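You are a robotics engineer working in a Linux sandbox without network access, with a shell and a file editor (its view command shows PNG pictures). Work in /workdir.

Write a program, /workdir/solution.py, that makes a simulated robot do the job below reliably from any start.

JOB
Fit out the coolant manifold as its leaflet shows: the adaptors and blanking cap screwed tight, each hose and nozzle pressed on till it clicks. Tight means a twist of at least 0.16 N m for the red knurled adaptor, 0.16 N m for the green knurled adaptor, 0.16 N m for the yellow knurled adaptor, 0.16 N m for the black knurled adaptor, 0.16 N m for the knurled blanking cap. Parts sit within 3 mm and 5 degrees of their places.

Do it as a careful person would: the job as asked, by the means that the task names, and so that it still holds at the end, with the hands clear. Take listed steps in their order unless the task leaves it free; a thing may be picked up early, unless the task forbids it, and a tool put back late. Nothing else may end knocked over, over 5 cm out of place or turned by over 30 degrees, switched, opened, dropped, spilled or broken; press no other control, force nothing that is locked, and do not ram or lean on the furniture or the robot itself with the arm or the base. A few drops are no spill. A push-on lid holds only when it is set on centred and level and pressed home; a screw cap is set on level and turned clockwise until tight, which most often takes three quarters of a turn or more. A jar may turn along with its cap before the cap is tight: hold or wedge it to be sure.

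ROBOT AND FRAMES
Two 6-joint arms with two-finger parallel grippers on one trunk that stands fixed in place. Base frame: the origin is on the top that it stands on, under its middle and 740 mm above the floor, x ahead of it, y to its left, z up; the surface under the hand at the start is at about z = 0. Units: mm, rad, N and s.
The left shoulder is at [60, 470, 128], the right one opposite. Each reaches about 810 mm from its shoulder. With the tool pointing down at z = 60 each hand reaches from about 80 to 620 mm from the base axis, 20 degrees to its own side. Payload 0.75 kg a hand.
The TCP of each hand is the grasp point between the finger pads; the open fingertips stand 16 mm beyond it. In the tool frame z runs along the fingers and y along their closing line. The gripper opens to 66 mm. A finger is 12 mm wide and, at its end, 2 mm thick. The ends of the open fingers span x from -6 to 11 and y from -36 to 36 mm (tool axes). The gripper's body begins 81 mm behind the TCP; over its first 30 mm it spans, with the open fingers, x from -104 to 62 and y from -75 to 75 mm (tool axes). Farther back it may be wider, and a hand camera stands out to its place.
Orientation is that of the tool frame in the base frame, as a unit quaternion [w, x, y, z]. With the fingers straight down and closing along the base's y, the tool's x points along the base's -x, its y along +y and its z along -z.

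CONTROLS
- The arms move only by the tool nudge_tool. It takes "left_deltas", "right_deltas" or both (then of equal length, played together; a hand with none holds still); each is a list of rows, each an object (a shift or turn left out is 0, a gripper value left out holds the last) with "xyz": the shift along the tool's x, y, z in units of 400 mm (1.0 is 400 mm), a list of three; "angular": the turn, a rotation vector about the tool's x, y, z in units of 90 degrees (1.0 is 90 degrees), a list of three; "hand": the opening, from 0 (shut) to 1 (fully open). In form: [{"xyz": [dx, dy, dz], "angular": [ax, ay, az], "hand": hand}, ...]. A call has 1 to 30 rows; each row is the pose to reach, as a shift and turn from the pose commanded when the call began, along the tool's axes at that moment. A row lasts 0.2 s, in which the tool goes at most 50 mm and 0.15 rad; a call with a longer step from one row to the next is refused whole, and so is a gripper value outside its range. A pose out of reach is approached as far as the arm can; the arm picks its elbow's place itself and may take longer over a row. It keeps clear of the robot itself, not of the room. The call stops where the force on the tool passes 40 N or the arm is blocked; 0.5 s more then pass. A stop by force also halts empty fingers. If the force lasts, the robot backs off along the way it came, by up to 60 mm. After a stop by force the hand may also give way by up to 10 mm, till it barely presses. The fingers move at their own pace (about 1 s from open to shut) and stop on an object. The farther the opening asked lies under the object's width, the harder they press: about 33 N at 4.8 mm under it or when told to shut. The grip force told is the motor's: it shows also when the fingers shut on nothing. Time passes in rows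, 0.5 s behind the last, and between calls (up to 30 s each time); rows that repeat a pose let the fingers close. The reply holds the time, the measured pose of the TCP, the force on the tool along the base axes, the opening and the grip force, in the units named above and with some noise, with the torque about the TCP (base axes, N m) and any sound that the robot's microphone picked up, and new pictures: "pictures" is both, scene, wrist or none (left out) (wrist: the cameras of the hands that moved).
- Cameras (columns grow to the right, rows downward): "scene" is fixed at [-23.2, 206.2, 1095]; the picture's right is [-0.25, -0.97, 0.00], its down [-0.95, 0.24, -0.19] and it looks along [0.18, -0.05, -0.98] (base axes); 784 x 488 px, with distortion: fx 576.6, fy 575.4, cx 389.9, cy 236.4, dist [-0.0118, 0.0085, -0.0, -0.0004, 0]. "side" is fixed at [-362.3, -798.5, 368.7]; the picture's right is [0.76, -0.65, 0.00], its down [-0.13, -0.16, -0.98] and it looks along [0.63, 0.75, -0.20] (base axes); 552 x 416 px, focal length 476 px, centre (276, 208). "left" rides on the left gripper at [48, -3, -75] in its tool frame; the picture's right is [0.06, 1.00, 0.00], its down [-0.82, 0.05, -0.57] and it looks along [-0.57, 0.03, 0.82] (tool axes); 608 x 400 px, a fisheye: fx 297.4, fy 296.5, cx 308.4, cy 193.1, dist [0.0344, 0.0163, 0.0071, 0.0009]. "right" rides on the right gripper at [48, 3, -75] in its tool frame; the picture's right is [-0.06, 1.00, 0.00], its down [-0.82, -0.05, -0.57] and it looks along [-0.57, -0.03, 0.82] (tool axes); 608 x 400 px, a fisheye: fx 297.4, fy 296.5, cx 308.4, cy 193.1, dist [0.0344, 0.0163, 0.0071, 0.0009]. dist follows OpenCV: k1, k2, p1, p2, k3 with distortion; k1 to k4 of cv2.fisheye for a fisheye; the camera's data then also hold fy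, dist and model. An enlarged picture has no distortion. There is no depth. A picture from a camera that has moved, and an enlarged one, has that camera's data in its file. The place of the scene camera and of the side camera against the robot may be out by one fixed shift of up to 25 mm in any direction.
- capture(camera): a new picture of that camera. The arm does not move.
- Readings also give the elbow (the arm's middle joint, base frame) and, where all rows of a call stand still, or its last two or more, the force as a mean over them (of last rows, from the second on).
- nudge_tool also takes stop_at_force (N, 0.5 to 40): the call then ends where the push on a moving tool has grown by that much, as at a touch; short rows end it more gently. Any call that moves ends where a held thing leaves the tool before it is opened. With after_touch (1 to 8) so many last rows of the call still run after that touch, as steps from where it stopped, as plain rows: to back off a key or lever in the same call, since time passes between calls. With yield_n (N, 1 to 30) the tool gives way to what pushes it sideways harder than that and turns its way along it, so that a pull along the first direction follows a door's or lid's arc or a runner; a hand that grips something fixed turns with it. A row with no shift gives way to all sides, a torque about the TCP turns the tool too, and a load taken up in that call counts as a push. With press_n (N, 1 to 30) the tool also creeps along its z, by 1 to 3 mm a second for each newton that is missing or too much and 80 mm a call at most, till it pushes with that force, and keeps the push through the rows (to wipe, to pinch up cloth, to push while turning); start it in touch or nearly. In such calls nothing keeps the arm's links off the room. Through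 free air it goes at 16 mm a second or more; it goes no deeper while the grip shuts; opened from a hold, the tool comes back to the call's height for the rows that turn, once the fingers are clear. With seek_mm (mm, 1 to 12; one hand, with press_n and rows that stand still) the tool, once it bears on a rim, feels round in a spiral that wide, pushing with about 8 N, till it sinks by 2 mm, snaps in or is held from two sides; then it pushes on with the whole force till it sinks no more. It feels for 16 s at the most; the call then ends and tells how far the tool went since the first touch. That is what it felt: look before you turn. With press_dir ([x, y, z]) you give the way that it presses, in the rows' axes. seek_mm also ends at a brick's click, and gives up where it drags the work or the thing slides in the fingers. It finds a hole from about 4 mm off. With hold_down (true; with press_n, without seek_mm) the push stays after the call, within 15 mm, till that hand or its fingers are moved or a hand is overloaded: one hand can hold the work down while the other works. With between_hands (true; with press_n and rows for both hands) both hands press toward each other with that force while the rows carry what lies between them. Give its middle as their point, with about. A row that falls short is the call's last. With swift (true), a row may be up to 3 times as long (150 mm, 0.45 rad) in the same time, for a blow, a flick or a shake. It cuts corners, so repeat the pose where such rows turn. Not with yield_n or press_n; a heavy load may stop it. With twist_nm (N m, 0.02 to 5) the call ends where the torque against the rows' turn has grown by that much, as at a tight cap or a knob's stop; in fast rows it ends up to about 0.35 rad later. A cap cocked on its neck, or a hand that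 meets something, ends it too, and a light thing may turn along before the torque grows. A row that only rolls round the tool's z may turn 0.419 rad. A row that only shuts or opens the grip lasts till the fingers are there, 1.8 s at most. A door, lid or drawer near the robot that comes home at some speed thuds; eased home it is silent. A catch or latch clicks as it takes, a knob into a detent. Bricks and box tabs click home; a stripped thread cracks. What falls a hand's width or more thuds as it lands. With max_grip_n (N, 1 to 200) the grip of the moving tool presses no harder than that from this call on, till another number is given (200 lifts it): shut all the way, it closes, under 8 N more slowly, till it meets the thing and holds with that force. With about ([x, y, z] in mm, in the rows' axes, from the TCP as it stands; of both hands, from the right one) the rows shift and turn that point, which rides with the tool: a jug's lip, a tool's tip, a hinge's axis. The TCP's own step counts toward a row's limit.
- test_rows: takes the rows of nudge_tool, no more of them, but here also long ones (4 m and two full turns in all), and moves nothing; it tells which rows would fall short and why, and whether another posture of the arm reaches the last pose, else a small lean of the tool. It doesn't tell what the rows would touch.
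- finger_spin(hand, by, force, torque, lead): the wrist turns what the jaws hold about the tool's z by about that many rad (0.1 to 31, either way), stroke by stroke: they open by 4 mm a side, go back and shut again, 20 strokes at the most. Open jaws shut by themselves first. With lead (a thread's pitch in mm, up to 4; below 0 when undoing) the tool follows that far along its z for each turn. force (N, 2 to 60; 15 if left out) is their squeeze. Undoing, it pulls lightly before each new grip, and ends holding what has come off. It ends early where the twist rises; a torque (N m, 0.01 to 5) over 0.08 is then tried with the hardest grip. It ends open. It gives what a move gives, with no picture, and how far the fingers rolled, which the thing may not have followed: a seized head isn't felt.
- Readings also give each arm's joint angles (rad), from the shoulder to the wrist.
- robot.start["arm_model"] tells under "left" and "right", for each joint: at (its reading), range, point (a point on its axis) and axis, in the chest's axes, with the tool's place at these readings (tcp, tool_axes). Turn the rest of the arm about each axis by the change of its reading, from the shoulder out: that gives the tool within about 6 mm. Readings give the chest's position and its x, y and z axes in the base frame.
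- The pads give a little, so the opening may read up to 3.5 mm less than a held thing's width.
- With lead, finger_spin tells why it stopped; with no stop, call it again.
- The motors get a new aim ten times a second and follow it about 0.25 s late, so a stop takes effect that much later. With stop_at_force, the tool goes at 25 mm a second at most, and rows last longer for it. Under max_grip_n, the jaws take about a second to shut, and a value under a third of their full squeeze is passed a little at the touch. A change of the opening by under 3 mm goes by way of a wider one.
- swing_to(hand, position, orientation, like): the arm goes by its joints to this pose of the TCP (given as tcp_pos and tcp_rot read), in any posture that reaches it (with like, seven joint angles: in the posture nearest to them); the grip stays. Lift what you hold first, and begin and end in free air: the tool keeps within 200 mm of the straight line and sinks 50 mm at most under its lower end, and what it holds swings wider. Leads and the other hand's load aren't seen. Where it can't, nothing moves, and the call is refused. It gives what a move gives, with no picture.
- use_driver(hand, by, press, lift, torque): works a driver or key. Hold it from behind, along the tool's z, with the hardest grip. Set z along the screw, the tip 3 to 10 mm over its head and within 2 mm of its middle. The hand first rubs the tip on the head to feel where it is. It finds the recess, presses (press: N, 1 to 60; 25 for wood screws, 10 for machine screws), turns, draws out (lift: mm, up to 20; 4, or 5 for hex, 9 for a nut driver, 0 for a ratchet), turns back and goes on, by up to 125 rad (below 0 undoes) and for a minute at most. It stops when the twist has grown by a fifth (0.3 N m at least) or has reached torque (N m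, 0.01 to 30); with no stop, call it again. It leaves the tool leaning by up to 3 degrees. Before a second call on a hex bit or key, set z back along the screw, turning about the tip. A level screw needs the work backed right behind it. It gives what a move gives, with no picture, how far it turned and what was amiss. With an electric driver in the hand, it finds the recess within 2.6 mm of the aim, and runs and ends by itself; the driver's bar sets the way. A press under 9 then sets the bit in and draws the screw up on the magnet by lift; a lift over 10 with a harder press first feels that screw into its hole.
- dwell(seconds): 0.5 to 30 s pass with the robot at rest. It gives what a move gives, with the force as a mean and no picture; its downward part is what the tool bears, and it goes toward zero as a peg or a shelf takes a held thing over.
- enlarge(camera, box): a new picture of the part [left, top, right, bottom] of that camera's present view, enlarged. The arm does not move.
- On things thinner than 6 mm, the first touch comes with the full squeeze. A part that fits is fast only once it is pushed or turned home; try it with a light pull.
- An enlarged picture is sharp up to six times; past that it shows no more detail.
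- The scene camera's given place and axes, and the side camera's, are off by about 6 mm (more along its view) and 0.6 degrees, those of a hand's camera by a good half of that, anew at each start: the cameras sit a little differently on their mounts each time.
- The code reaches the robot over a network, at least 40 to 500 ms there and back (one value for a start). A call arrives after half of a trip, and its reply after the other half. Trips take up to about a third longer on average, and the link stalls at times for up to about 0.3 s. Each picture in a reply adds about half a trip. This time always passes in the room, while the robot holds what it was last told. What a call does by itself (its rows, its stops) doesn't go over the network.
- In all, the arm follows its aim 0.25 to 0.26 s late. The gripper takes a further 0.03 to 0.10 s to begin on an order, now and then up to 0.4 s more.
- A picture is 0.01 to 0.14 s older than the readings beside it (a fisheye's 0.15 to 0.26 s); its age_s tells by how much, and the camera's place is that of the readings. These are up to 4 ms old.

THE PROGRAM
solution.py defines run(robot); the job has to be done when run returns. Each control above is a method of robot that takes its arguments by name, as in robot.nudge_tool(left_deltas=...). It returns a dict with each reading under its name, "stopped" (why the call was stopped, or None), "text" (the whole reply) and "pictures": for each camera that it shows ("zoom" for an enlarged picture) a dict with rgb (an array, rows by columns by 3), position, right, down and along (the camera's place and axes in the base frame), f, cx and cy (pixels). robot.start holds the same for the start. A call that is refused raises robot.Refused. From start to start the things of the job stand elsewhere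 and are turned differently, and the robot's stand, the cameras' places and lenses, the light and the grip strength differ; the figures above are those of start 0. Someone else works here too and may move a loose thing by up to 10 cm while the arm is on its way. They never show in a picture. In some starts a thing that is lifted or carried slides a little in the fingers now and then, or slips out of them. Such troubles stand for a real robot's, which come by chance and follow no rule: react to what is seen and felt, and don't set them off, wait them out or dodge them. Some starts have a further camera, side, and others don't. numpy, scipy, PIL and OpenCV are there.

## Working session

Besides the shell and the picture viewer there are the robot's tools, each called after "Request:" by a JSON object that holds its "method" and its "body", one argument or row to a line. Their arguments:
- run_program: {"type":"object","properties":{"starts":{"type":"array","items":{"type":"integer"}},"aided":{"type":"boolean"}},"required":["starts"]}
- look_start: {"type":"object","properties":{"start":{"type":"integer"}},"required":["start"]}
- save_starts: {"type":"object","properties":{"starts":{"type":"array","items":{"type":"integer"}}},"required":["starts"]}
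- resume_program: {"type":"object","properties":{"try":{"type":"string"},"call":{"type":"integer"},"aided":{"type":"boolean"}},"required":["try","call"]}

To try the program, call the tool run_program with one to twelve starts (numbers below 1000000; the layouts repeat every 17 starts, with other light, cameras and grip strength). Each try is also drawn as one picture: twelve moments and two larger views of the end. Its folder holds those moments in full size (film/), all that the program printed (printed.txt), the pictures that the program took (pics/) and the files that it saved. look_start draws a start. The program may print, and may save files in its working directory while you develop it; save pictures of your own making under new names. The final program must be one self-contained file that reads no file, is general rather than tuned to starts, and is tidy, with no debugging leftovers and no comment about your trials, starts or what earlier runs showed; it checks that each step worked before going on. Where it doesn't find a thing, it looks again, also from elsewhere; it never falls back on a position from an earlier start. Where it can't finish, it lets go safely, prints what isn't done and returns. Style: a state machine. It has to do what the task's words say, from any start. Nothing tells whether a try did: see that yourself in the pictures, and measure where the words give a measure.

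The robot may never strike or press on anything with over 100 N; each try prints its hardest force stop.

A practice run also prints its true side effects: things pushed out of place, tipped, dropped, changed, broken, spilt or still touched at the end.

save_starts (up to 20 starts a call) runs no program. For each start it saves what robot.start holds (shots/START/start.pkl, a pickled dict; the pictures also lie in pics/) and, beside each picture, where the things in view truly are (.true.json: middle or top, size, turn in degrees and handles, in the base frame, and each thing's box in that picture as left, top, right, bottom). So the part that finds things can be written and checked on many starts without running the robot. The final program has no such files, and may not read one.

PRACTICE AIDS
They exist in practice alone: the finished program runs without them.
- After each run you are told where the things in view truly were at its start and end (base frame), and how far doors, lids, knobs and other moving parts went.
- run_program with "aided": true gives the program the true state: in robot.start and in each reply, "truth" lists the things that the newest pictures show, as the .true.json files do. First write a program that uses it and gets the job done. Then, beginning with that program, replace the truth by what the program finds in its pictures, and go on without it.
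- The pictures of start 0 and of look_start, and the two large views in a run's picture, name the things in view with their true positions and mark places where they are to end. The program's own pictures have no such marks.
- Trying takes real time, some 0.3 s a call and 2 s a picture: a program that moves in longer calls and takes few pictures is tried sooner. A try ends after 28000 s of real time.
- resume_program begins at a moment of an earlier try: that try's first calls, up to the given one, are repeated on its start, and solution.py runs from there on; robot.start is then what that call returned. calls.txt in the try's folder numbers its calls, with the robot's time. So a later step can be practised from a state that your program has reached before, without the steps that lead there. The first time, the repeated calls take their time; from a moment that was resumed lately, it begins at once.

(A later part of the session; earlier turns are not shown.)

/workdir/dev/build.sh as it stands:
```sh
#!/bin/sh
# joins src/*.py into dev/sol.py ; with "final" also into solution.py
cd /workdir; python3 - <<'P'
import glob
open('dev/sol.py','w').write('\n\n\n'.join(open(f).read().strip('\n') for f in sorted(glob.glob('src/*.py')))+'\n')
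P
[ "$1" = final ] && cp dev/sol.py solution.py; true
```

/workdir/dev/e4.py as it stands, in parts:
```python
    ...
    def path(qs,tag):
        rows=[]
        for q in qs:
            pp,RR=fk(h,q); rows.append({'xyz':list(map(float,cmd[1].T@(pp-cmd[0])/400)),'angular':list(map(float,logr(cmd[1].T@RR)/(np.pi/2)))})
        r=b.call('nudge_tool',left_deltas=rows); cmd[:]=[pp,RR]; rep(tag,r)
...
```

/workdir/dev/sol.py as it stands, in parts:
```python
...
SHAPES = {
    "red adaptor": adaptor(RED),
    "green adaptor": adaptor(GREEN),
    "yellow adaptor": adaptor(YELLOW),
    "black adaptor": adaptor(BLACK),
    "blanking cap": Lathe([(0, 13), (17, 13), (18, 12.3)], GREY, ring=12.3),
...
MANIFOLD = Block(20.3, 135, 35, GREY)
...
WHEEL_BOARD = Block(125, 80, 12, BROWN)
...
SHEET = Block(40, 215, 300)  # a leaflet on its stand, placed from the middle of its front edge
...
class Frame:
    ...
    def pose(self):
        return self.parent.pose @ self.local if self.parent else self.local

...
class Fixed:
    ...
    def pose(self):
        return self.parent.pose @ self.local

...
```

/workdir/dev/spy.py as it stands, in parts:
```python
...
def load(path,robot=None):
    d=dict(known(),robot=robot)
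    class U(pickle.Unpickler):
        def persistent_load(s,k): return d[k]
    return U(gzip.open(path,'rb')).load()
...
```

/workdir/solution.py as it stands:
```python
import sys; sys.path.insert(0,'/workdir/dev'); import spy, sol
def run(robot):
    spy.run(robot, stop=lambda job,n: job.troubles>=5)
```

```bash
cd /workdir; cat src/60_plan.py; cat dev/spy.py
```

```text
# ---------------------------------------------------------------- planning

SPINS = [Pose(np.zeros(3), turn(Z * k * 15 * DEG)) for k in range(24)]
DETOUR_COST = 3.0
NO_LOAD = np.zeros((0, 3))
LYING_SLANTS = {"cone nozzle": 109, "needle nozzle": 104, "stub nozzle": 111, "flare nozzle": 82}


class Hold:
    """A way for a part to sit between the fingers: gripped at a height, its axis leaning against the tool's."""

    def __init__(self, part, height, lean, cost):
        self.local = Pose(CONTACT, turn(Y * (np.pi + lean))) @ Pose(-Z * height)
        self.width, self.cost = 2 * part.shape.radius_at(height), cost
        self.firm = self.width > 20


def holds(part):
    """Collars are gripped for choice; in a tight corner an adaptor can be taken by its ball."""
    if part.level == 1:
        heights = [(10, 0), (7 + HOSE_LINK, 0.25), (7 + 2 * HOSE_LINK, 0.5)][:int(part.shape.height / 26)]
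    else:
        heights = [(10, 0), (12.5, 0.25), (15, 0.8)] + [(27, 1)] * ("adaptor" in part.name)
    slant = angle(part.pose.axis, Z)
    return [Hold(part, height, lean, cost) for height, cost in heights
            for lean in np.arange(-135, 136, 15) * DEG if abs(abs(lean) - slant) < 65 * DEG]


def loose_opening(part):
    return 2 * part.shape.radius + 12


class Move:
    """A tool pose that is reached from straight above, with the part's pose in the tool and on the bench."""

    def __init__(self, arm, local, target, opening, cost=0.0):
        self.arm, self.local, self.target, self.opening = arm, local, target, opening
        self.tool, self.rise, self.hold, self.onto_carrier = target @ local.inverse(), 48.0, None, False
        self.slant = np.arccos(np.clip(-self.tool.axis[2], -1, 1))
        self.cost = cost + 1.5 * (self.slant / (45 * DEG)) ** 1.5

    @property
    def start(self):
        return self.tool.shifted(Z * self.rise)


class Planner:
    """Chooses grips, places and routes that keep clear of everything on the bench as it now stands."""
    HORIZON = 25.0

    def __init__(self, bench, to_come=()):
        self.bench, self.solids = bench, [(thing, thing.pose) for thing in bench.solids() + list(to_come)]
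        skins = [pose.apply(thing.shape.skin) for thing, pose in self.solids]
        self.low, self.high = (np.array([extreme(skin, 0) for skin in skins]) for extreme in (np.min, np.max))

    def gaps(self, centres, radii, ignore=()):
        """Each sphere's distance from the nearest solid, up to the horizon."""
        gaps, pad = np.full(len(centres), self.HORIZON), (radii + self.HORIZON)[:, None]
        low, high = centres - pad, centres + pad
        for k in np.flatnonzero((self.low < high.max(0)).all(1) & (self.high > low.min(0)).all(1)):
            thing, pose = self.solids[k]
            near = ((low < self.high[k]) & (high > self.low[k])).all(1)
            if thing not in ignore and near.any():
                gaps[near] = np.minimum(gaps[near], thing.shape.distance(pose.local(centres[near])) - radii[near])
        return gaps

    def tightness(self, move, ignore):
        """What little room and a stretched arm add to a move's cost; None if it can't be made."""
        arm, tool = move.arm, move.tool
        centres, radii = hand_spheres(move.opening)
        centres, radii = tool.apply(centres), radii + 4 * (radii > 0)
        headroom = (centres[:, 2] - radii).min()
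        if move.slant > 80 * DEG or headroom < 1:
            return None
        readings = [arm.solve(pose, 0.12) for pose in (tool, move.start)]
        if any(reading is None for reading in readings) or abs(readings[0] - readings[1]).max() > 1:
            return None
        clearance = self.gaps(centres, radii, ignore).min()
        if clearance > 1:
            lifts = np.arange(9, move.rise, 9)
            links, link_radii = arm.joints.link_spheres(readings[0] + arm.joints.offsets)
            clearance = min(clearance, self.gaps(np.vstack([centres + Z * z for z in lifts] + [links]),
                                                 np.r_[np.tile(radii, len(lifts)), link_radii], ignore).min())
        if clearance <= 1:
            return None
        return (max(7 / clearance - 0.5, 0) + max(0.6 / headroom - 0.15, 0)
                + 0.5 * ramp(readings[1][2], 0.9, 0.5) + 0.03 * abs(readings[0][5]))

    def ranked(self, moves, ignore=(), limit=np.inf):
        """The moves that can be made, the cheapest first; each is checked only when its turn could come."""
        queue = sorted((move.cost, k, False, move) for k, move in enumerate(moves))
        while queue and queue[0][0] < limit:
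            _, k, checked, move = heapq.heappop(queue)
            if checked:
                yield move
            elif (tightness := self.tightness(move, ignore)) is not None:
                move.cost += tightness
                heapq.heappush(queue, (move.cost, k, True, move))

    def best(self, moves, part, limit=np.inf):
        """The cheapest of these moves with the part in the hand."""
        return next(self.ranked(moves, [part], limit), None)

    def picks(self, part, limit=np.inf):
        """The ways to take a part, the best first, each arm and hold once."""
        pose, top, moves, seen = axis_frame(part.pose.p, part.pose.axis), self.bench.top(part), [], set()
        for arm, hold, spin in itertools.product(self.bench.arms, holds(part), SPINS):
            widths = [2 * part.shape.radius] + [hold.width] * (not hold.firm)
            for width, room in itertools.product(widths, (20, 10)):
                move = Move(arm, hold.local, pose @ spin, width + room, hold.cost)
                move.rise, move.hold = max(50, top + 34 - move.tool.p[2]), hold
                moves.append(move)
        for move in self.ranked(moves, limit=limit):
            if (move.arm, move.hold) not in seen:
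                seen.add((move.arm, move.hold))
                yield move

    def regrip(self, part):
        """The best grip on a part that sits on its carrier, with the shut fingers clear of the rest of the stack."""
        centres, radii = hand_spheres(2 * part.shape.r[0] - 3)
        return next((move for move in self.picks(part)
                     if self.gaps(move.tool.apply(centres), radii, [part]).min() > 2), None)

    def fit(self, arm, part, local, limit=np.inf):
        """Onto the carrier; a hand that leans far can't be steered finely."""
        seat, steep = self.bench.seat_pose(part), 10 * ramp(angle(local.axis, -Z), 50 * DEG, 60 * DEG)
        move = self.best((Move(arm, local, seat @ spin, loose_opening(part), steep) for spin in SPINS), part, limit)
        if move:
            move.onto_carrier = True
        return move

    def fitter(self, part):
        """The arm nearest to a part's port."""
        port = self.bench.ports[part.column].pose.p
        return min(self.bench.arms, key=lambda arm: np.linalg.norm(arm.joints.shoulder - port))

    @functools.lru_cache(8)
    def free_spots(self, arm, part):
        """Open places on the bench for a part, the best for this arm and the part's fitter first."""
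        spots = grid(np.arange(110, 500, 15), np.arange(-300, 330, 15), [8])
        room = self.gaps(spots, np.full(len(spots), 45.0), [part]) + 45
        from_manifold = MANIFOLD.distance(self.bench.manifold.pose.local(spots))
        cost = 60 / np.maximum(room, 1) + 9 * (room < 28) + 9 * (from_manifold < 60)
        cost += np.linalg.norm(spots - part.pose.p, axis=1) / 600
        for user, weight in ((arm, 1), (self.fitter(part), 3)):
            cost += weight * ramp(np.linalg.norm((spots - user.joints.shoulder)[:, :2], axis=1), 540, 620)
        chosen = []
        while len(chosen) < 4 and cost.min() < 9:
            chosen.append((spots[cost.argmin()] * (X + Y), 0.5 * cost.min()))
            cost[np.linalg.norm(spots - spots[cost.argmin()], axis=1) < 40] = 9
        return chosen

    @functools.lru_cache(8)
    def resting_places(self, arm, part):
        """Poses on the bench with their costs: upright, so nearly upright that the part rights itself, or lying."""
        shape, places = part.shape, []
        tilts = [(0, 0)] + [(12, 0.5), (24, 1.5)] * (part.level != 1)
        lying = LYING_SLANTS.get(part.name, 90) * DEG
        for (spot, spot_cost), spin in itertools.product(self.free_spots(arm, part), SPINS[::2]):
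            for slant, cost in [(tilt * DEG, cost) for tilt, cost in tilts] + [(lying, None)]:
                axis = spin.R @ turn(Y * slant)[:, 2]
                pose = Pose(spot - axis * (X + Y) * shape.height / 2 + Z * shape.depth(axis), spin.R @ turn(Y * slant))
                cost = self.lying_cost(part, pose) if cost is None else cost
                if cost < np.inf:
                    places += [(each, cost + spot_cost) for each in [pose, pose @ SPINS[12]][:1 + (slant > 0)]]
        return places

    def lying_cost(self, part, pose):
        """What it would cost to take a part that lies so in a hold that can stand it up."""
        if self.gaps(pose.apply(part.shape.skin), np.zeros(len(part.shape.skin)), [part]).min() < 12:
            return np.inf
        leans = (60, 75) if part.level == 2 else (45,)
        next_holds = [Hold(part, 10, sign * lean * DEG, lean / 12 - 2) for lean in leans for sign in (-1, 1)]
        move = self.best((Move(self.fitter(part), hold.local, pose @ spin, loose_opening(part), hold.cost)
                          for hold in next_holds for spin in SPINS[::12]), part)
        return DETOUR_COST + part.tries + move.cost if move else np.inf

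    def set_down(self, arm, part, local, limit=np.inf):
        return self.best((Move(arm, local, pose, loose_opening(part), cost)
                          for pose, cost in self.resting_places(arm, part)), part, limit)

    def plan(self, part, aside=False):
        """The best grip for taking a part to its place or, by a detour or to put it aside, to the bench."""
        best, best_cost = (None, None), np.inf
        for onward, detour in ((self.fit, 0), (self.set_down, DETOUR_COST))[aside:]:
            for pick in self.picks(part, best_cost - detour):
                limit = best_cost - detour - pick.cost
                if limit <= 0:
                    break
                move = (pick.hold.firm or detour) and onward(pick.arm, part, pick.local, limit)
                if move and self.route(pick.arm, pick.arm.reach(pick.start), pick.arm.reach(move.start),
                                       pick.opening, pick.local.apply(part.shape.skin)):
                    best, best_cost = (pick, move), pick.cost + move.cost + detour
        return best

    def gets_hemmed_in(self, part):
        """Whether a part beside the manifold will be much harder to take by the time that its turn comes."""
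        bench = self.bench
        if MANIFOLD.distance(bench.manifold.pose.local(part.middle)) > 50:
            return False
        to_come = [bench.as_fitted(other) for other in bench.parts.values()
                   if other.status != "fitted" and other.level <= part.level and other is not part]
        now = next(self.picks(part, 6), None)
        return bool(now) and not any(Planner(bench, to_come).picks(part, max(now.cost + 0.3, 1.3)))

    def in_the_way(self, part):
        """The loose parts that the hand would strike as it screws this part on."""
        centres, radii = hand_spheres(loose_opening(part))
        tool = self.bench.seat_pose(part) @ tool_down(Z * 15, 0)
        sweep = np.vstack([(tool @ spin).apply(centres) for spin in SPINS])
        return [other for other in self.bench.parts_that_are("loose") if other is not part and
                (other.shape.distance(other.pose.local(sweep)) - np.tile(radii, len(SPINS))).min() < 6]

    def clearance(self, arm, reading, opening, load=NO_LOAD):
        """How near the arm, with the points of a load in its tool frame, is to anything; and where the tool is."""
        tool = arm.joints.forward(reading + arm.joints.offsets)
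        hand, hand_radii = hand_spheres(round(opening))
        links, link_radii = arm.joints.link_spheres(reading + arm.joints.offsets)
        centres = np.vstack([tool.apply(hand), links, tool.apply(load)])
        radii = np.r_[hand_radii, link_radii, np.zeros(len(load))]
        return min(self.gaps(centres, radii).min(), (centres[:, 2] - radii).min()), tool.p

    def route(self, arm, start, goal, opening, load):
        """Postures that lead to the goal, as low as they can pass over things; None if there are none."""
        ends = [self.clearance(arm, reading, opening, load) for reading in (start, goal)]

        def clear(a, b):
            for reading in arm.joints.between(a, b, 14, 0.1):
                clearance, p = self.clearance(arm, reading, opening, load)
                if clearance < min([margin] + [c - 3 + widening * np.linalg.norm(p - end) for c, end in ends]):
                    return False
            return True

        rises = (0, 30, 65, 110, 170, 240)
        for margin, widening in ((22, 0.2), (15, 0.06), (10, 0.02)):
            ups = [q for q in (arm.raised(start, rise) for rise in rises) if clear(start, q)]
            downs = [q for q in (arm.raised(goal, rise) for rise in rises) if clear(q, goal)]
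            for i, j in sorted(itertools.product(range(len(ups)), range(len(downs))), key=sum):
                if clear(ups[i], downs[j]):
                    corners = [q for q in (ups[i], downs[j]) if q is not start and q is not goal] + [goal]
                    pace = (500, 9) if margin > 20 else (20, 0.1)
                    return [q for a, b in zip([start] + corners, corners) for q in arm.joints.between(a, b, *pace)]
        return None
# development wrapper: logs states, calls and (aided) truth against the estimate
import sys,time,pickle,traceback,os,gzip,resource; sys.path.insert(0,'/workdir/dev')
import sol
from sol import *
np.set_printoptions(precision=1,suppress=True,linewidth=200)
def tname(n): return n.replace('knurled ','')
def known():
    d={k:v for k,v in vars(sol).items() if isinstance(v,(Colour,Lathe,Block))}; d.update({'S:'+k:v for k,v in SHAPES.items()}); return d
def dump(obj,path):
    ids={id(v):k for k,v in known().items()}
    class P(pickle.Pickler):
        def persistent_id(s,o): return 'robot' if isinstance(o,Spy) else ids.get(id(o))
    with gzip.open(path,'wb',1) as f: P(f).dump(obj)
def load(path,robot=None):
    d=dict(known(),robot=robot)
    class U(pickle.Unpickler):
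        def persistent_load(s,k): return d[k]
    return U(gzip.open(path,'rb')).load()
class Spy:
    def __init__(s,r): s.r=r; s.start=r.start; s.Refused=r.Refused; s.n=0; s.truth={}; s.fresh={}; s.t=0; s.log=open('log.txt','w'); s.moves=[]; s.shot=None
    def say(s,*a): print(f'[{s.n} {s.t:.0f}]',*a,file=s.log,flush=True)
    def __getattr__(s,name):
        def f(**kw):
            s.n+=1; r=getattr(s.r,name)(**kw); s.t=r.get('time',s.t)
            if 'truth' in r: s.fresh={tname(t['name']):t for t in r['truth']}; s.truth.update(s.fresh)
            if name!='nudge_tool' and 'heard' in r['text']: s.say('   reply',name,[l for l in r['text'].split('\n') if 'heard' in l])
            if name=='nudge_tool':
                h='left' if 'left_deltas' in kw else 'right'
                s.moves.append((s.n,h,kw,{k:v for k,v in r.items() if k.startswith(h) or k in('time','stopped')}))
                extra=[l for l in r['text'].split('\n') if l.strip() and not l.startswith(('left_','right_','chest','time','left joints','right joints','stop'))]
                if extra or r['stopped']: s.say('   reply',(r['stopped'] or '')[:75],' | '.join(extra)[:200])
            return r
        return f
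def start_number(): return int(os.getcwd().split('start')[-1])
def run(robot,only=None,stop=None,resume=None,keep=True):
    sol.print=lambda *a: say('PRINT',*a) or (str(a[0]).startswith('Not done') and (only or stop) or print(str(a[0])[:110]))
    spy=Spy(robot); t0=time.time(); say=spy.say; box={}
    def wrap_state(n):
        f=getattr(Job,n)
        def g(job):
            b=job.bench
            if n=='choose': dump((job,spy.truth),f'state{spy.n:04d}.gz')
            say(n.upper(),job.part.name if job.part and n!='choose' else '',*(['real %.0f'%(time.time()-t0)] if n=='choose' else []))
            try: r=f(job)
            except (Trouble,spy.Refused) as e: say('TROUBLE',e); raise
            if n=='survey':
                say(' found',[(p.name,p.status,round(float(p.match.support),2) if hasattr(p,'match') else 0,round(angle(p.pose.axis,Z)/DEG)) for p in b.parts.values() if p.status in('lost','loose') and (p.status=='lost' or p.match.support<.65 or angle(p.pose.axis,Z)>.1)])
                for p in b.parts.values():
                    if only and p.name not in only: p.tries=99
            if n in('choose','repress') and r is State.APPROACH:
                k,u=job.pick,job.put
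                say(' plan',job.part.name,k.arm.name,'at',job.part.pose.p,'tilt %.0f'%(angle(job.part.pose.axis,Z)/DEG),'lean %.0f'%(np.arctan2(-k.local.axis[0],-k.local.axis[2])/DEG),'h %.0f'%np.linalg.norm(k.local.p-CONTACT),'open',k.opening,'cost %.1f %.1f'%(k.cost,u.cost),'fit' if u.onto_carrier or u is k else ('bench',u.target.p,round(angle(u.target.axis,Z)/DEG)))
            if n=='grasp': say(' opening',job.arm.opening)
            if n=='screw': say(' turned %.1f'%job.part.turned)
            if stop and stop(job,n): return State.DONE
            return r
        setattr(Job,n,g)
    for st in State:
        if st is not State.DONE: wrap_state(st.name.lower())
    absorb0=Bench.absorb
    def absorb2(b,pic):
        job=box['job']; p=job.part
        if not p: return absorb0(b,pic)
        before=p.local if p.status=='held' else None; was=p.middle
        if keep: dump((job,spy.truth,pic.lab.astype(np.float16),{k:v for k,v in vars(pic).items() if k!='lab'}),f'look{spy.n:04d}.gz')
        absorb0(b,pic)
        v,sh=support(pic,p); msg=f'  look v{v:.2f} s{sh:.2f}'
        if before: msg+=f' inhand {p.local.p} d{p.local.p-before.p} ax{p.local.axis[:2]/DEG}'
        t=spy.fresh.get(p.name)
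        if t:
            ref=[(q.middle-spy.truth[q.name]['centre'],np.linalg.norm(q.middle-p.middle)) for q in b.parts_that_are('loose','fitted') if q is not p and q.name in spy.truth]
            w=np.array([1/(30+d)**2*(np.linalg.norm(e)<14) for e,d in ref]); off=w@np.array([e for e,_ in ref])/w.sum()
            msg+=f" err{p.middle-off-t['centre']} tilt {angle(p.pose.axis,Z)/DEG:.1f}/{t['tilt']} z{t['centre'][2]:.0f}"
        low=[(q.name,round(float(a),2),round(float(c),2)) for q in b.parts_that_are('loose','fitted') for a,c in [support(pic,q)] if a>.5 and c<.45 and q is not p]
        say(msg,low or '')
        from off import draw
        cv2.imwrite(f'k{spy.n:04d}.jpg',draw(pic,b.things(),1))
    Bench.absorb=absorb2
    lower,settle=Arm.lower,Arm.settle
    def lower2(a,tool,point=CONTACT,**kw):
        n=spy.n; k=len(spy.moves); z=a.tool.pose.p[2]; off=z-a.joints.forward(a.joints.reading).p[2]; g=lower(a,tool,point,**kw)
        say(f'  lower n{spy.n-n}',a.tool.pose.apply(point)-tool.apply(point),'ax%.1f'%(angle(a.tool.pose.axis,tool.axis)/DEG),np.array([z]+[m[3][a.name+'_tcp_pos'][2]+off for m in spy.moves[k:]])-tool.p[2])
        return g
    def settle2(a,tool,tolerance,point=CONTACT):
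        n=spy.n; e=a.tool.pose.apply(point)-tool.apply(point); settle(a,tool,tolerance,point)
        if spy.n>n: say(f'  settle{tolerance} n{spy.n-n}',e,'->',a.tool.pose.apply(point)-tool.apply(point),'ax%.1f'%(angle(a.tool.pose.axis,tool.axis)/DEG))
    Arm.lower,Arm.settle=lower2,settle2
    if resume:
        job,spy.truth=load(resume,spy); first=[1]; sv=Job.survey
        def once(job):
            if first: first.pop(); return State.CHOOSE
            return sv(job)
        Job.survey=once
    else: job=Job(spy)
    box['job']=job
    try: job.run()
    except Exception: say(traceback.format_exc()); print(traceback.format_exc()[-900:])
    finally: pickle.dump(spy.moves,open('moves.pkl','wb'))
    print('calls',spy.n,'t',spy.t,'real %.0f'%(time.time()-t0),'fitted',len(job.bench.parts_that_are('fitted')),'clicks',job.link.clicks,'pops',job.link.pops,'MB',resource.getrusage(0).ru_maxrss//1024)
```

```bash
cd /workdir; cat src/30_model.py; cat dev/ed.py
```

```text
# ---------------------------------------------------------------- the model of the bench

class Estimate:
    """The unknown corrections to all frames, with their covariance."""

    def __init__(self):
        self.x, self.cov = np.zeros(0), np.zeros((0, 0))

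    def reserve(self, sigma):
        block = slice(len(self.x), len(self.x) + len(sigma))
        self.x, self.cov = np.pad(self.x, (0, len(sigma))), np.pad(self.cov, (0, len(sigma)))
        self.loosen(block, sigma)
        return block

    def loosen(self, block, sigma):
        """Add doubt: a standard deviation for each unknown, or rows that each move several together."""
        self.cov[block, block] += np.diag(np.square(sigma)) if np.ndim(sigma) == 1 else sigma.T @ sigma

    def fade(self, block, keep, sigma):
        """Keep only a share of what is known about a block; the rest returns to 0 +- sigma."""
        self.x[block] *= keep
        self.cov[block] *= keep
        self.cov[:, block] *= keep
        self.loosen(block, np.sqrt(1 - keep ** 2) * sigma)


def spread(shift, degrees):
    """Standard deviations of a pose: mm along, and degrees about, each axis."""
    return np.r_[np.broadcast_to(shift, 3), np.broadcast_to(degrees, 3) * DEG]


def twist_map(point):
    """Takes a twist about the base origin to the motion of a point and its rotation."""
    return np.block([[np.eye(3), -skew(point)], [np.zeros((3, 3)), np.eye(3)]])


class Frame:
    """A pose on top of a parent frame, corrected by six unknowns in the parent's axes."""

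    def __init__(self, estimate, base, sigma, parent=None):
        self.estimate, self.base, self.parent = estimate, base, parent
        self.block = estimate.reserve(sigma)

    def place(self, base, sigma, parent=None):
        self.base, self.parent = base, parent
        self.estimate.fade(self.block, 0, sigma)

    @property
    def local(self):
        return self.base.moved(self.estimate.x[self.block])

    @property
    def pose(self):
        return self.parent.pose @ self.local if self.parent else self.local

    def jacobian(self):
        """The frame's twist about the base origin for a change in each unknown."""
        if self.parent:
            jacobian, axes = self.parent.jacobian(), self.parent.pose.R
        else:
            jacobian, axes = np.zeros((6, len(self.estimate.x))), np.eye(3)
        jacobian[:, self.block] = twist_map(-self.pose.p) @ np.kron(np.eye(2), axes)
        return jacobian


class Thing(Frame):
    """A frame with a shape."""

    def __init__(self, estimate, shape, base, sigma, parent=None):
        super().__init__(estimate, base, sigma, parent)
        self.shape = shape

    @property
    def middle(self):
        return self.pose.apply(self.shape.middle)


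class Fixed:
    """A shape at a known place on a parent frame."""

    def __init__(self, shape, local, parent):
        self.shape, self.local, self.parent = shape, local, parent

    @property
    def pose(self):
        return self.parent.pose @ self.local

    def jacobian(self):
        return self.parent.jacobian()


class Part(Thing):
    """One of the parts; its status is 'lost', 'loose', 'held', 'seated' or 'fitted'."""

    def __init__(self, estimate, name, column, level):
        super().__init__(estimate, SHAPES[name], Pose(np.zeros(3)), np.zeros(6))
        self.name, self.column, self.level, self.status = name, column, level, "lost"
        self.tries, self.searches, self.turned = 0, 0, 0.0
        self.overlap = 9.0 if level else 5.8  # how far it sinks over its carrier's top when it is just set on


# ---------------------------------------------------------------- pictures

def balanced_lab(rgb):
    """Lab pixels, scaled so that the bench is a middle grey."""
    image = cv2.GaussianBlur(rgb.astype(np.float32) / 255, (0, 0), 0.7)
    some, grey = image[::4, ::4].reshape(-1, 3), np.full(3, 0.5, np.float32)
    for limit in (0.2, 0.08):
        level = some / grey
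        plain = (np.ptp(level, axis=1) < limit * level[:, 1]) & (abs(level[:, 1] - 1) < 0.45)
        if plain.sum() > 100:
            grey = np.median(some[plain], axis=0)
    return cv2.cvtColor(np.clip(image * (0.5 / grey), 0, 1), cv2.COLOR_RGB2LAB)


def camera_pose(shot):
    u, _, v = np.linalg.svd(np.stack([shot["right"], shot["down"], shot["along"]], 1))
    return Pose(shot["position"], u @ v)


class Lens:
    """The projection of a pinhole, distorted or fisheye camera."""

    def __init__(self, shot):
        self.focal, self.centre = vec(shot["f"], shot.get("fy", shot["f"])), vec(shot["cx"], shot["cy"])
        k = shot.get("dist", np.zeros(5))
        if shot.get("model") == "fisheye":
            self.angles = t = np.linspace(0, 1.6, 800)
            self.radii = t * np.polyval([k[3], k[2], k[1], k[0], 1], t * t)
        else:
            self.angles = np.linspace(0, 1.1, 4000)
            t = np.tan(self.angles)
            self.radii = t * np.polyval([k[4], k[1], k[0], 1], t * t)

    def project(self, points):
        off = np.maximum(np.hypot(points[..., 0], points[..., 1]), 1e-9)
        radius = np.interp(np.arctan2(off, points[..., 2]), self.angles, self.radii, right=99)
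        return self.centre + self.focal * points[..., :2] * (radius / off)[..., None]

    def rays(self, pixels):
        flat = (pixels - self.centre) / self.focal
        slant = np.interp(np.linalg.norm(flat, axis=-1), self.radii, self.angles)[..., None]
        return np.concatenate([unit(flat) * np.sin(slant), np.cos(slant)], -1)


def sample(image, pixels):
    flat = np.ascontiguousarray(pixels, np.float32).reshape(len(pixels), -1, 2)
    values = cv2.remap(image, flat, None, cv2.INTER_LINEAR, borderMode=cv2.BORDER_REPLICATE)
    return values.reshape(pixels.shape[:-1] + image.shape[2:])


def top_view(shots):
    """Scene pictures redrawn as one picture from the same place, looking straight down."""
    eye, scale = vec(*shots[0]["position"]), 1.4
    view = {"position": eye, "right": -Y, "down": -X, "along": -Z, "f": scale * eye[2],
            "cx": scale * (490 - eye[1]), "cy": scale * (680 - eye[0])}
    rows, columns = np.mgrid[:int(700 * scale), :int(1040 * scale)].astype(np.float32)
    bench = np.stack([680 - rows / scale, 490 - columns / scale, 0 * rows], -1)
    total, weights = 0, 0
    for shot in shots:
        lens, pose = Lens(shot), camera_pose(shot)
        pixels = np.vstack([lens.project(pose.local(strip)).astype(np.float32) for strip in np.array_split(bench, 20)])
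        margin = np.minimum(pixels, np.float32(shot["rgb"].shape[1::-1]) - 1 - pixels).min(-1)
        weight = (ramp(margin, 0, 20) * float(shot["f"]) ** 4)[..., None]
        total, weights = total + weight * sample(shot["rgb"], pixels), weights + weight
    return dict(view, rgb=total / np.maximum(weights, 1e-6), blank=weights[..., 0] == 0)


class Picture:
    """A picture with the camera's estimated pose and what stood in its way."""

    def __init__(self, shot, camera, arm=None):
        self.lab, self.lens, self.camera, self.arm = balanced_lab(shot["rgb"]), Lens(shot), camera, arm
        shown = np.pad(~shot.get("blank", np.zeros(self.lab.shape[:2], bool))[1:-1, 1:-1], 1)
        self.shown = cv2.erode(shown.astype(np.uint8), np.ones((9, 9)))
        self.pose, self.robot_spheres = camera.pose, []
        if arm:
            self.reading, self.opening = arm.joints.reading, arm.opening
        self.spheres, self.blocks = [], []

    def project(self, points):
        return self.lens.project(self.pose.local(points))

    def put_in_view(self, things):
        self.spheres = self.robot_spheres + [
            (thing, thing.pose.apply(thing.shape.spheres[0]), thing.shape.spheres[1])
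            for thing in things if isinstance(thing.shape, Lathe)]
        self.blocks = [(thing, thing.pose) for thing in things if isinstance(thing.shape, Block)]

    def sees(self, points, owner=None):
        """Which points are in the picture with nothing but their owner before them."""
        column, row = np.clip(self.project(points), 0, np.array(self.shown.shape[::-1]) - 1).astype(int).T
        free = self.shown[row, column] > 0
        if not free.any() or (owner and owner.shape is OpenFingers):
            return free
        eye = self.pose.p
        reach = np.linalg.norm(points - eye, axis=1)
        rays = (points - eye) / reach[:, None]
        others = [s for s in self.spheres if s[0] is not owner]
        if others:
            centres, radii = np.vstack([s[1] for s in others]) - eye, np.concatenate([s[2] for s in others])
            along = rays @ centres.T
            hit = ((centres ** 2).sum(1) - along ** 2 < (radii + 1) ** 2) & (along > 0)
            free &= ~(hit & (along < reach[:, None] + 0.3 * radii)).any(1)
        for thing, pose in self.blocks:
            if thing is not owner:
                free &= ~thing.shape.hides(pose.local(eye), pose.local(points))
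        if self.arm:
            mount, steps = self.camera.local, np.arange(20, 115, 4.0)
            path = mount.p + (rays @ self.pose.R @ mount.R.T)[:, None] * steps[:, None]
            free &= ~(inside_fingers(path, self.opening) & (steps < reach[:, None])).any(1)
        return free


class Sighting:
    """The outline of one shape as one picture should show it."""

    def __init__(self, picture, shape, pose, owner=None):
        self.picture, self.shape, self.middle = picture, shape, pose.apply(shape.middle)
        edges = transform_edges(shape.edges(pose.local(picture.pose.p)), pose)
        self.whole = len(edges)
        edges = edges[picture.sees(edges[:, :3], owner)] if len(edges) else edges
        self.points, self.normals, self.probes = edges[:, :3], edges[:, 3:6], edges[:, 6:]
        self.pixels = picture.project(self.points)
        step = 10 * (picture.project(self.points + 0.1 * self.normals) - self.pixels)
        self.across = unit(step)
        self.scale = np.median(np.linalg.norm(step, axis=1)) if len(edges) else 0.0
        self.grain = max(1.0, self.scale / 2)
        if len(edges):  # colours are fainter in the shade
            light = np.median(sample(picture.lab, self.pixels[:, None])[..., 0])
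            self.probes[:, 1:3] *= np.clip(62 / (light + 16), 1, 1.8)

    def __bool__(self):
        return bool(len(self.points) >= 6 and self.scale > 0.45)

    def contrast(self, pixels, half_width, some=slice(None)):
        """The colour step across the outline, were its points at these pixels; about 1 at a true edge."""
        across, probes = half_width * self.across[some, None], self.probes[some, None]
        step = sample(self.picture.lab, pixels - across) - sample(self.picture.lab, pixels + across)
        value = (step * probes[..., :3]).sum(-1)
        return np.where(probes[..., 3] > 0, abs(value), value)

    def scores(self, shifts, half_width):
        """How well the outline fits when shifted by each of these pixel offsets."""
        some = slice(None, None, len(self.points) // 40 + 1)
        contrast = self.contrast(self.pixels[some, None] + shifts, max(half_width, 1.5 * self.grain), some)
        return np.clip(contrast, -0.3, 1).mean(0)

    def find_edges(self, reach):
        """For each point, the pixel offset to the best edge near it, and how far to trust that."""
        reach = reach * self.grain
        offsets = np.linspace(-2.5, 2.5, 41) * reach
        value = self.contrast(self.pixels[:, None] + self.across[:, None] * offsets[:, None], self.grain)
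        peak = np.pad((value[:, 1:-1] >= value[:, 2:]) & (value[:, 1:-1] > value[:, :-2]), ((0, 0), (1, 1)))
        value = np.minimum(value, 1.5) * peak
        best = (value * np.exp(-0.2 * (offsets / reach) ** 2)).argmax(1)
        strength = ramp(value[np.arange(len(best)), best], 0.15, 0.5)
        return offsets[best], strength / (1 + (offsets[best] / reach) ** 4)

    def equations(self, offsets, trust, noise):
        """Normal equations for the shape's twist against the camera, with blur and model error taken out."""
        noise, lever = noise * self.grain, np.cross(self.points - self.middle, self.normals)
        rows = np.hstack([self.normals, lever, self.normals, lever, np.ones((len(lever), 1))])
        weight = trust * min(1, self.shape.spacing * self.scale / 3) * (self.scale / noise) ** 2
        h, b = rows.T * weight @ rows, rows.T * weight @ (offsets / self.scale)
        slack = 0.1 + 0.25 * noise / self.scale
        h[6:, 6:] += np.diag(np.r_[[slack] * 3, [slack / self.shape.size] * 3, 2 * slack] ** -2)
        share = np.linalg.solve(h[6:, 6:], h[6:, :6]).T
        about = twist_map(self.middle)
        return about.T @ (h[:6, :6] - share @ h[6:, :6]) @ about, about.T @ (b[:6] - share @ b[6:])

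    def support(self):
        """The share of the visible outline that the picture confirms."""
        return self.find_edges(1.2)[1].mean()


def absorb(estimate, picture, things):
    """Correct the estimate so that the things' outlines fit the picture."""
    prior, prior_cov = estimate.x.copy(), estimate.cov.copy()

    def sightings():
        picture.pose, own = picture.camera.pose, picture.camera.jacobian()
        picture.put_in_view(things)
        found = [(thing, Sighting(picture, thing.shape, thing.pose, thing)) for thing in things if thing.shape.colour]
        return [(thing, seen, thing.jacobian() - own) for thing, seen in found if seen]

    def solve(measured):
        h, b = np.zeros_like(prior_cov), np.zeros_like(prior)
        for motion, (h_twist, b_twist) in measured:
            h += motion.T @ h_twist @ motion
            b += motion.T @ b_twist
        gain = np.linalg.inv(np.eye(len(b)) + prior_cov @ h)
        estimate.x += gain @ (prior_cov @ b - (estimate.x - prior))
        estimate.cov = gain @ prior_cov
        estimate.cov = (estimate.cov + estimate.cov.T) / 2

    for _ in range(3):
        small = [entry for entry in sightings() if entry[1].shape.size < 60]
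        doubts = [pixel_doubt(seen, motion @ estimate.cov @ motion.T) for _, seen, motion in small]
        if max(doubts, default=0) < 2:
            break
        solve([(motion, seen.equations(seen.across @ shift, np.ones(len(seen.points)), 5.0))
               for (_, seen, motion), shift in zip(small, search(picture, small, doubts)) if shift is not None])
    for reach in (3, 2, 1.5, 1, 1):
        solve([(motion, seen.equations(*seen.find_edges(reach), 0.6 * reach)) for _, seen, motion in sightings()])
    picture.pose = picture.camera.pose
    picture.put_in_view(things)


def pixel_doubt(seen, cov):
    sight = unit(seen.middle - seen.picture.pose.p)
    sideways = (np.eye(3) - np.outer(sight, sight)) @ twist_map(seen.middle)[:3]
    return seen.scale * np.sqrt(max(np.linalg.eigvalsh(sideways @ cov @ sideways.T)[-1], 0))


def search(picture, entries, doubts):
    """Where each outline is in the picture, as a pixel shift; things on the bench shift together."""
    on_bench = [not (picture.arm and thing.parent is picture.arm.tool) for thing, _, _ in entries]
    bench_doubts = [doubt for doubt, flag in zip(doubts, on_bench) if flag]
    common = np.zeros(2)
    if bench_doubts and min(bench_doubts) > 5:
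        steps = np.arange(-27, 28) * 3.0
        shifts, votes = grid(steps, steps), 0
        for (_, seen, _), flag in zip(entries, on_bench):
            if flag:
                scores = seen.scores(shifts, 2.5).reshape(len(steps), -1).astype(np.float32)
                best_near = cv2.GaussianBlur(cv2.dilate(scores, np.ones((7, 7))), (0, 0), 1.5)
                votes = votes + np.sqrt(len(seen.points)) * best_near.ravel() ** 2
        common = shifts[np.argmax(votes * np.exp(-0.02 * (shifts ** 2).sum(1) / np.median(bench_doubts) ** 2))]
        doubts = [min(doubt, 6) if flag else doubt for doubt, flag in zip(doubts, on_bench)]
    found = []
    for (_, seen, _), doubt, flag in zip(entries, doubts, on_bench):
        steps = np.linspace(-1, 1, 25) * min(3 * doubt + 3, 42)
        shifts = grid(steps, steps)
        scores = seen.scores(shifts + flag * common, steps[1] - steps[0])
        best = np.argmax(scores * np.exp(-0.3 * (shifts ** 2).sum(1) / steps[0] ** 2))
        found.append(shifts[best] + flag * common if scores[best] > 0.5 else None)
    return found
def sub(path, old, new):
    path='/workdir/'+path; s=open(path).read(); assert s.count(old)==1,(path,old,s.count(old)); open(path,'w').write(s.replace(old,new))
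def cut(path, start, end, new):
    path='/workdir/'+path; s=open(path).read(); assert s.count(start)==1,(start,s.count(start)); i=s.index(start); k=s.index(end,i) if end else len(s); open(path,'w').write(s[:i]+new+s[k:])
G,S,M,A,B,P,J=('src/'+n+'.py' for n in ('10_geometry','20_shapes','30_model','40_arm','50_bench','60_plan','70_job'))
```

```bash
cd /workdir; dev/build.sh; ls runs/031_start42 | grep -v '^k\|^look' | head -60; python3 - <<'P'
import sys; sys.path.insert(0,'dev')
import spy; from sol import *
import glob
for s in (35,39,42,43,44,45):
    f=sorted(glob.glob(f'runs/031_start{s}/state*.gz'))[-1]
    job,truth=spy.load(f)
    b=job.bench
    print(s,f,[(type(t.shape).__name__,getattr(t.shape,'height',0),t.pose.p.round().tolist()) for t in b.fixtures if t.shape in (WHEEL_BOARD,SHEET,MANIFOLD)], len(b.boards))
    print('   ',[(k,np.round(v.get('centre',v.get('top'))).tolist(),v.get('size')) for k,v in truth.items() if k not in SHAPES and 'port' not in k][:12])
P
```

```text
calls.txt
film
film.png
log.txt
moves.pkl
pics
printed.txt
solution.py
state0038.gz
state0074.gz
state0143.gz
state0205.gz
state0279.gz
state0344.gz
state0434.gz
state0471.gz
state0516.gz
state0551.gz
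state0589.gz
state0633.gz
state0673.gz
state0694.gz
state0738.gz
state0758.gz
state0799.gz
state0841.gz
state0882.gz
state0901.gz
state0944.gz
state0968.gz
35 runs/031_start35/state0584.gz [('Block', 35, [340.0, 21.0, 0.0]), ('Block', 12, [380.0, -423.0, 0.0]), ('Block', 300, [573.0, -608.0, -18.0]), ('Block', 300, [576.0, 18.0, -18.0])] 2
    [('hose board', [394.0, -192.0, 10.0], [115.0, 240.0, 19.0]), ('address label', [238.0, 650.0, 75.0], [50.0, 70.0, 0.0]), ('coolant header leaflet', [629.0, 20.0, 133.0], [420.0, 193.0, 265.0]), ('blue spacer', [290.0, -465.0, 20.0], [32.0, 32.0, 15.0]), ('red spacer', [290.0, -385.0, 21.0], [32.0, 32.0, 18.0]), ('brass bush', [375.0, -465.0, 26.0], [32.0, 32.0, 28.0]), ('fittings board', [377.0, 255.0, 9.0], [115.0, 240.0, 17.0]), ('wheel arbor', [455.0, -385.0, 104.0], [48.0, 48.0, 184.0]), ('black spacer', [375.0, -385.0, 24.0], [32.0, 32.0, 24.0]), ('label feeder', [286.0, 650.0, 38.0], [120.0, 118.0, 75.0])]
39 runs/031_start39/state1055.gz [('Block', 35, [335.0, 68.0, 0.0]), ('Block', 12, [372.0, -374.0, 0.0]), ('Block', 300, [563.0, -561.0, -18.0]), ('Block', 300, [561.0, 94.0, -18.0])] 2
    [('brass bush', [375.0, -415.0, 26.0], [32.0, 32.0, 28.0]), ('wheel arbor', [455.0, -335.0, 104.0], [48.0, 48.0, 184.0]), ('nut', [455.0, -415.0, 20.0], [34.0, 34.0, 16.0]), ('blue spacer', [290.0, -415.0, 20.0], [32.0, 32.0, 15.0]), ('red spacer', [290.0, -335.0, 21.0], [32.0, 32.0, 18.0]), ('fittings board', [350.0, 295.0, 9.0], [115.0, 240.0, 17.0]), ('coolant header leaflet', [621.0, 99.0, 133.0], [420.0, 193.0, 265.0]), ('hose board', [280.0, -160.0, 10.0], [115.0, 240.0, 19.0]), ('black spacer', [375.0, -335.0, 24.0], [32.0, 32.0, 24.0]), ('address label', [238.0, 700.0, 75.0], [50.0, 70.0, 0.0]), ('spacer board', [370.0, -370.0,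 13.0], [160.0, 250.0, 26.0])]
42 runs/031_start42/state0968.gz [('Block', 35, [338.0, 19.0, 0.0]), ('Block', 300, [570.0, 12.0, -18.0])] 2
    [('address label', [238.0, 650.0, 75.0], [50.0, 70.0, 0.0]), ('hose board', [250.0, -227.0, 10.0], [115.0, 240.0, 19.0]), ('label feeder', [286.0, 650.0, 38.0], [120.0, 118.0, 75.0]), ('blue spacer', [290.0, -465.0, 20.0], [32.0, 32.0, 15.0]), ('red spacer', [290.0, -385.0, 21.0], [32.0, 32.0, 18.0]), ('brass bush', [375.0, -465.0, 26.0], [32.0, 32.0, 28.0]), ('fittings board', [371.0, 258.0, 9.0], [115.0, 240.0, 17.0]), ('coolant header leaflet', [629.0, 20.0, 133.0], [420.0, 193.0, 265.0]), ('wheel arbor', [454.0, -386.0, 104.0], [48.0, 48.0, 184.0]), ('black spacer', [375.0, -385.0, 24.0], [32.0, 32.0, 24.0]), ('nut', [455.0, -465.0, 20.0], [34.0, 34.0, 16.0]), ('spacer board', [370.0, -420.0, 13.0], [160.0, 250.0, 26.0])]
43 runs/031_start43/state0934.gz [('Block', 35, [287.0, 71.0, -0.0]), ('Block', 12, [322.0, -371.0, 0.0]), ('Block', 300, [513.0, -559.0, -18.0]), ('Block', 300, [521.0, 39.0, -18.0])] 2
    [('wheel arbor', [405.0, -335.0, 104.0], [48.0, 48.0, 184.0]), ('nut', [405.0, -415.0, 20.0], [34.0, 34.0, 16.0]), ('brass bush', [325.0, -415.0, 26.0], [32.0, 32.0, 28.0]), ('blue spacer', [240.0, -415.0, 20.0], [32.0, 32.0, 15.0]), ('fittings board', [325.0, 314.0, 9.0], [115.0, 240.0, 17.0]), ('coolant header leaflet', [576.0, 34.0, 133.0], [420.0, 193.0, 265.0]), ('red spacer', [240.0, -335.0, 21.0], [32.0, 32.0, 18.0]), ('hose board', [277.0, -174.0, 10.0], [115.0, 240.0, 19.0]), ('black spacer', [325.0, -335.0, 24.0], [32.0, 32.0, 24.0]), ('address label', [188.0, 700.0, 75.0], [50.0, 70.0, 0.0])]
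44 runs/031_start44/state0867.gz [('Block', 35, [334.0, 22.0, 0.0]), ('Block', 12, [372.0, -420.0, 0.0]), ('Block', 300, [564.0, -606.0, -18.0]), ('Block', 300, [568.0, 18.0, -18.0])] 2
    [('wheel arbor', [455.0, -385.0, 104.0], [48.0, 48.0, 184.0]), ('brass bush', [375.0, -465.0, 26.0], [32.0, 32.0, 28.0]), ('nut', [455.0, -465.0, 20.0], [34.0, 34.0, 16.0]), ('blue spacer', [290.0, -465.0, 20.0], [32.0, 32.0, 15.0]), ('red spacer', [290.0, -385.0, 21.0], [32.0, 32.0, 18.0]), ('fittings board', [355.0, 259.0, 9.0], [115.0, 240.0, 17.0]), ('coolant header leaflet', [625.0, 14.0, 133.0], [420.0, 193.0, 265.0]), ('hose board', [350.0, -205.0, 10.0], [115.0, 240.0, 19.0]), ('address label', [238.0, 650.0, 75.0], [50.0, 70.0, 0.0]), ('black spacer', [375.0, -385.0, 24.0], [32.0, 32.0, 24.0]), ('label feeder', [286.0, 650.0, 38.0], [120.0, 118.0, 75.0])]
45 runs/031_start45/state0833.gz [('Block', 35, [287.0, 120.0, -0.0]), ('Block', 300, [509.0, 166.0, -18.0])] 2
    [('nut', [405.0, -365.0, 20.0], [34.0, 34.0, 16.0]), ('wheel pack leaflet', [579.0, -510.0, 133.0], [420.0, 193.0, 265.0]), ('brass bush', [325.0, -365.0, 26.0], [32.0, 32.0, 28.0]), ('blue spacer', [240.0, -365.0, 20.0], [32.0, 32.0, 15.0]), ('wheel arbor', [405.0, -285.0, 104.0], [48.0, 48.0, 184.0]), ('fittings board', [300.0, 345.0, 9.0], [115.0, 240.0, 17.0]), ('coolant header leaflet', [566.0, 164.0, 133.0], [420.0, 193.0, 265.0]), ('hose board', [310.0, -146.0, 10.0], [115.0, 240.0, 19.0]), ('red spacer', [240.0, -285.0, 21.0], [32.0, 32.0, 18.0]), ('black spacer', [325.0, -285.0, 24.0], [32.0, 32.0, 24.0])]
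```

```bash
cd /workdir; grep -n "" runs/031_start42/log.txt | awk -F'[][ ]' '$2>=700 && $2<=800' | cut -c1-220 | head -70
```

```text
326:[701 1123]   settle1.5 n2 [-2.2 -0.2 -4.4] -> [ 1.2  0.8 -4.6] ax0.8
327:[702 1123]   look v1.00 s0.78 err[-0.2  0.2 -0.5] tilt 0.3/0 z25 
328:[704 1127]   settle1.5 n2 [ 1.8  0.8 41.6] -> [ 0.5  0.1 -0.8] ax0.6
329:[705 1127]   look v1.00 s0.74 err[-0.2 -0.3 -0.5] tilt 0.3/0 z25 
330:[705 1127] GRASP needle nozzle
331:[711 1133]   lower n6 [ 0.1 -0.   0.3] ax0.4 [17.1 12.   7.2  6.5  4.1  1.   0.3]
332:[714 1137]   look v0.65 s0.83 inhand [ 0.5  0.2 18.3] d[-0.5  0.2 -0.3] ax[-0.1  0.1] err[ 0.7  0.2 -0.8] tilt 1.3/1 z83 
333:[714 1137]  opening 20.2
334:[714 1137] CARRY needle nozzle
335:[716 1140]   look v0.65 s0.88 inhand [ 0.1  0.2 19.2] d[-0.4 -0.   0.9] ax[-0.8  0.2] err[ 0.5 -0.9 -1.2] tilt 1.1/0 z191 
336:[716 1140] SEAT needle nozzle
337:[718 1144]   settle2 n2 [ 0.6 -3.3 25.5] -> [-0.1  0.8  2.5] ax0.5
338:[719 1144]   look v0.64 s0.87 inhand [ 0.   0.1 19.3] d[-0.1 -0.1  0.2] ax[-1.   0.3] err[ 0.9 -1.  -2.1] tilt 2.8/4 z168 
339:[721 1146]   settle0.6 n2 [0.6 0.9 3.6] -> [-0.4  0.4  4.5] ax0.5
340:[728 1153]    reply  heard: pop
341:[731 1156]    reply  heard: snap
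342:[734 1158]   lower n13 [ 0.3 -0.4  2.6] ax0.3 [29.5 29.1 26.3 21.8 19.  14.3 10.7  6.1  4.9  4.   2.8  2.7  2.7  2.7]
343:[734 1158] SNAP needle nozzle
344:[737 1164] VERIFY needle nozzle
345:[738 1164]   look v1.00 s0.64 err[ 0.2  0.4 -0.6] tilt 0.4/0 z142 [('stub nozzle', 0.59, 0.45)]
346:[738 1164] CHOOSE  real 1409
347:[738 1164] REPRESS 
348:[738 1164]  plan medium hose left at [338.   73.6  64.6] tilt 0 lean 30 h 10 open 41.5 cost 1.1 1.1 fit
349:[738 1164] APPROACH medium hose
350:[741 1172]   settle1.5 n1 [-1.  -2.5 -8.5] -> [-0.6 -0.5 -0.4] ax0.1
351:[742 1172]   look v0.17 s0.97 err[0.4 0.4 0.2] tilt 0.3/0 z95 
352:[744 1178]   settle1.5 n2 [-0.5 -1.  98.5] -> [-0.4  0.3  0.6] ax0.3
353:[745 1178]   look v0.69 s0.87 err[0.7 0.  0.1] tilt 0.3/0 z95 
354:[745 1178] GRASP medium hose
355:[752 1185]   lower n7 [-0.2  0.7 -0.9] ax0.4 [18.5 16.8  9.6  8.7  5.3  5.   2.8 -1. ]
356:[753 1187]  opening 20.5
357:[753 1187] SNAP medium hose
358:[754 1189]    reply  heard: snap
359:[757 1195] VERIFY medium hose
360:[758 1195]   look v0.19 s0.94 err[0.  0.2 0.1] tilt 0.1/0 z95 
361:[758 1195] CHOOSE  real 1438
362:[758 1195]  plan stub nozzle right at [ 484.1 -294.1   -0.3] tilt 0 lean -0 h 10 open 41.5 cost 0.2 0.2 fit
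363:[758 1195] APPROACH stub nozzle
364:[760 1205]    reply stopped in row 14 (right hand): the force on the tool passed its limit at 4 
365:[760 1205] TROUBLE stopped in row 14 (right hand): the force on the tool passed its limit at 40 N (the readings are from after the stop); the commanded pose is now the measured one
366:[760 1205] PRINT approach, stub nozzle: stopped in row 14 (right hand): the force on the tool passed its limit at 40 N (the readings are from after the stop); the commanded pose is now the measured one
367:[760 1205] RECOVER stub nozzle
368:[762 1209] SURVEY 
369:[799 1284]  found []
370:[799 1284] CHOOSE  real 1527
371:[799 1284]  plan stub nozzle right at [ 484.9 -292.1   -0.1] tilt 0 lean -0 h 10 open 41.5 cost 0.2 0.2 fit
372:[799 1284] APPROACH stub nozzle
```

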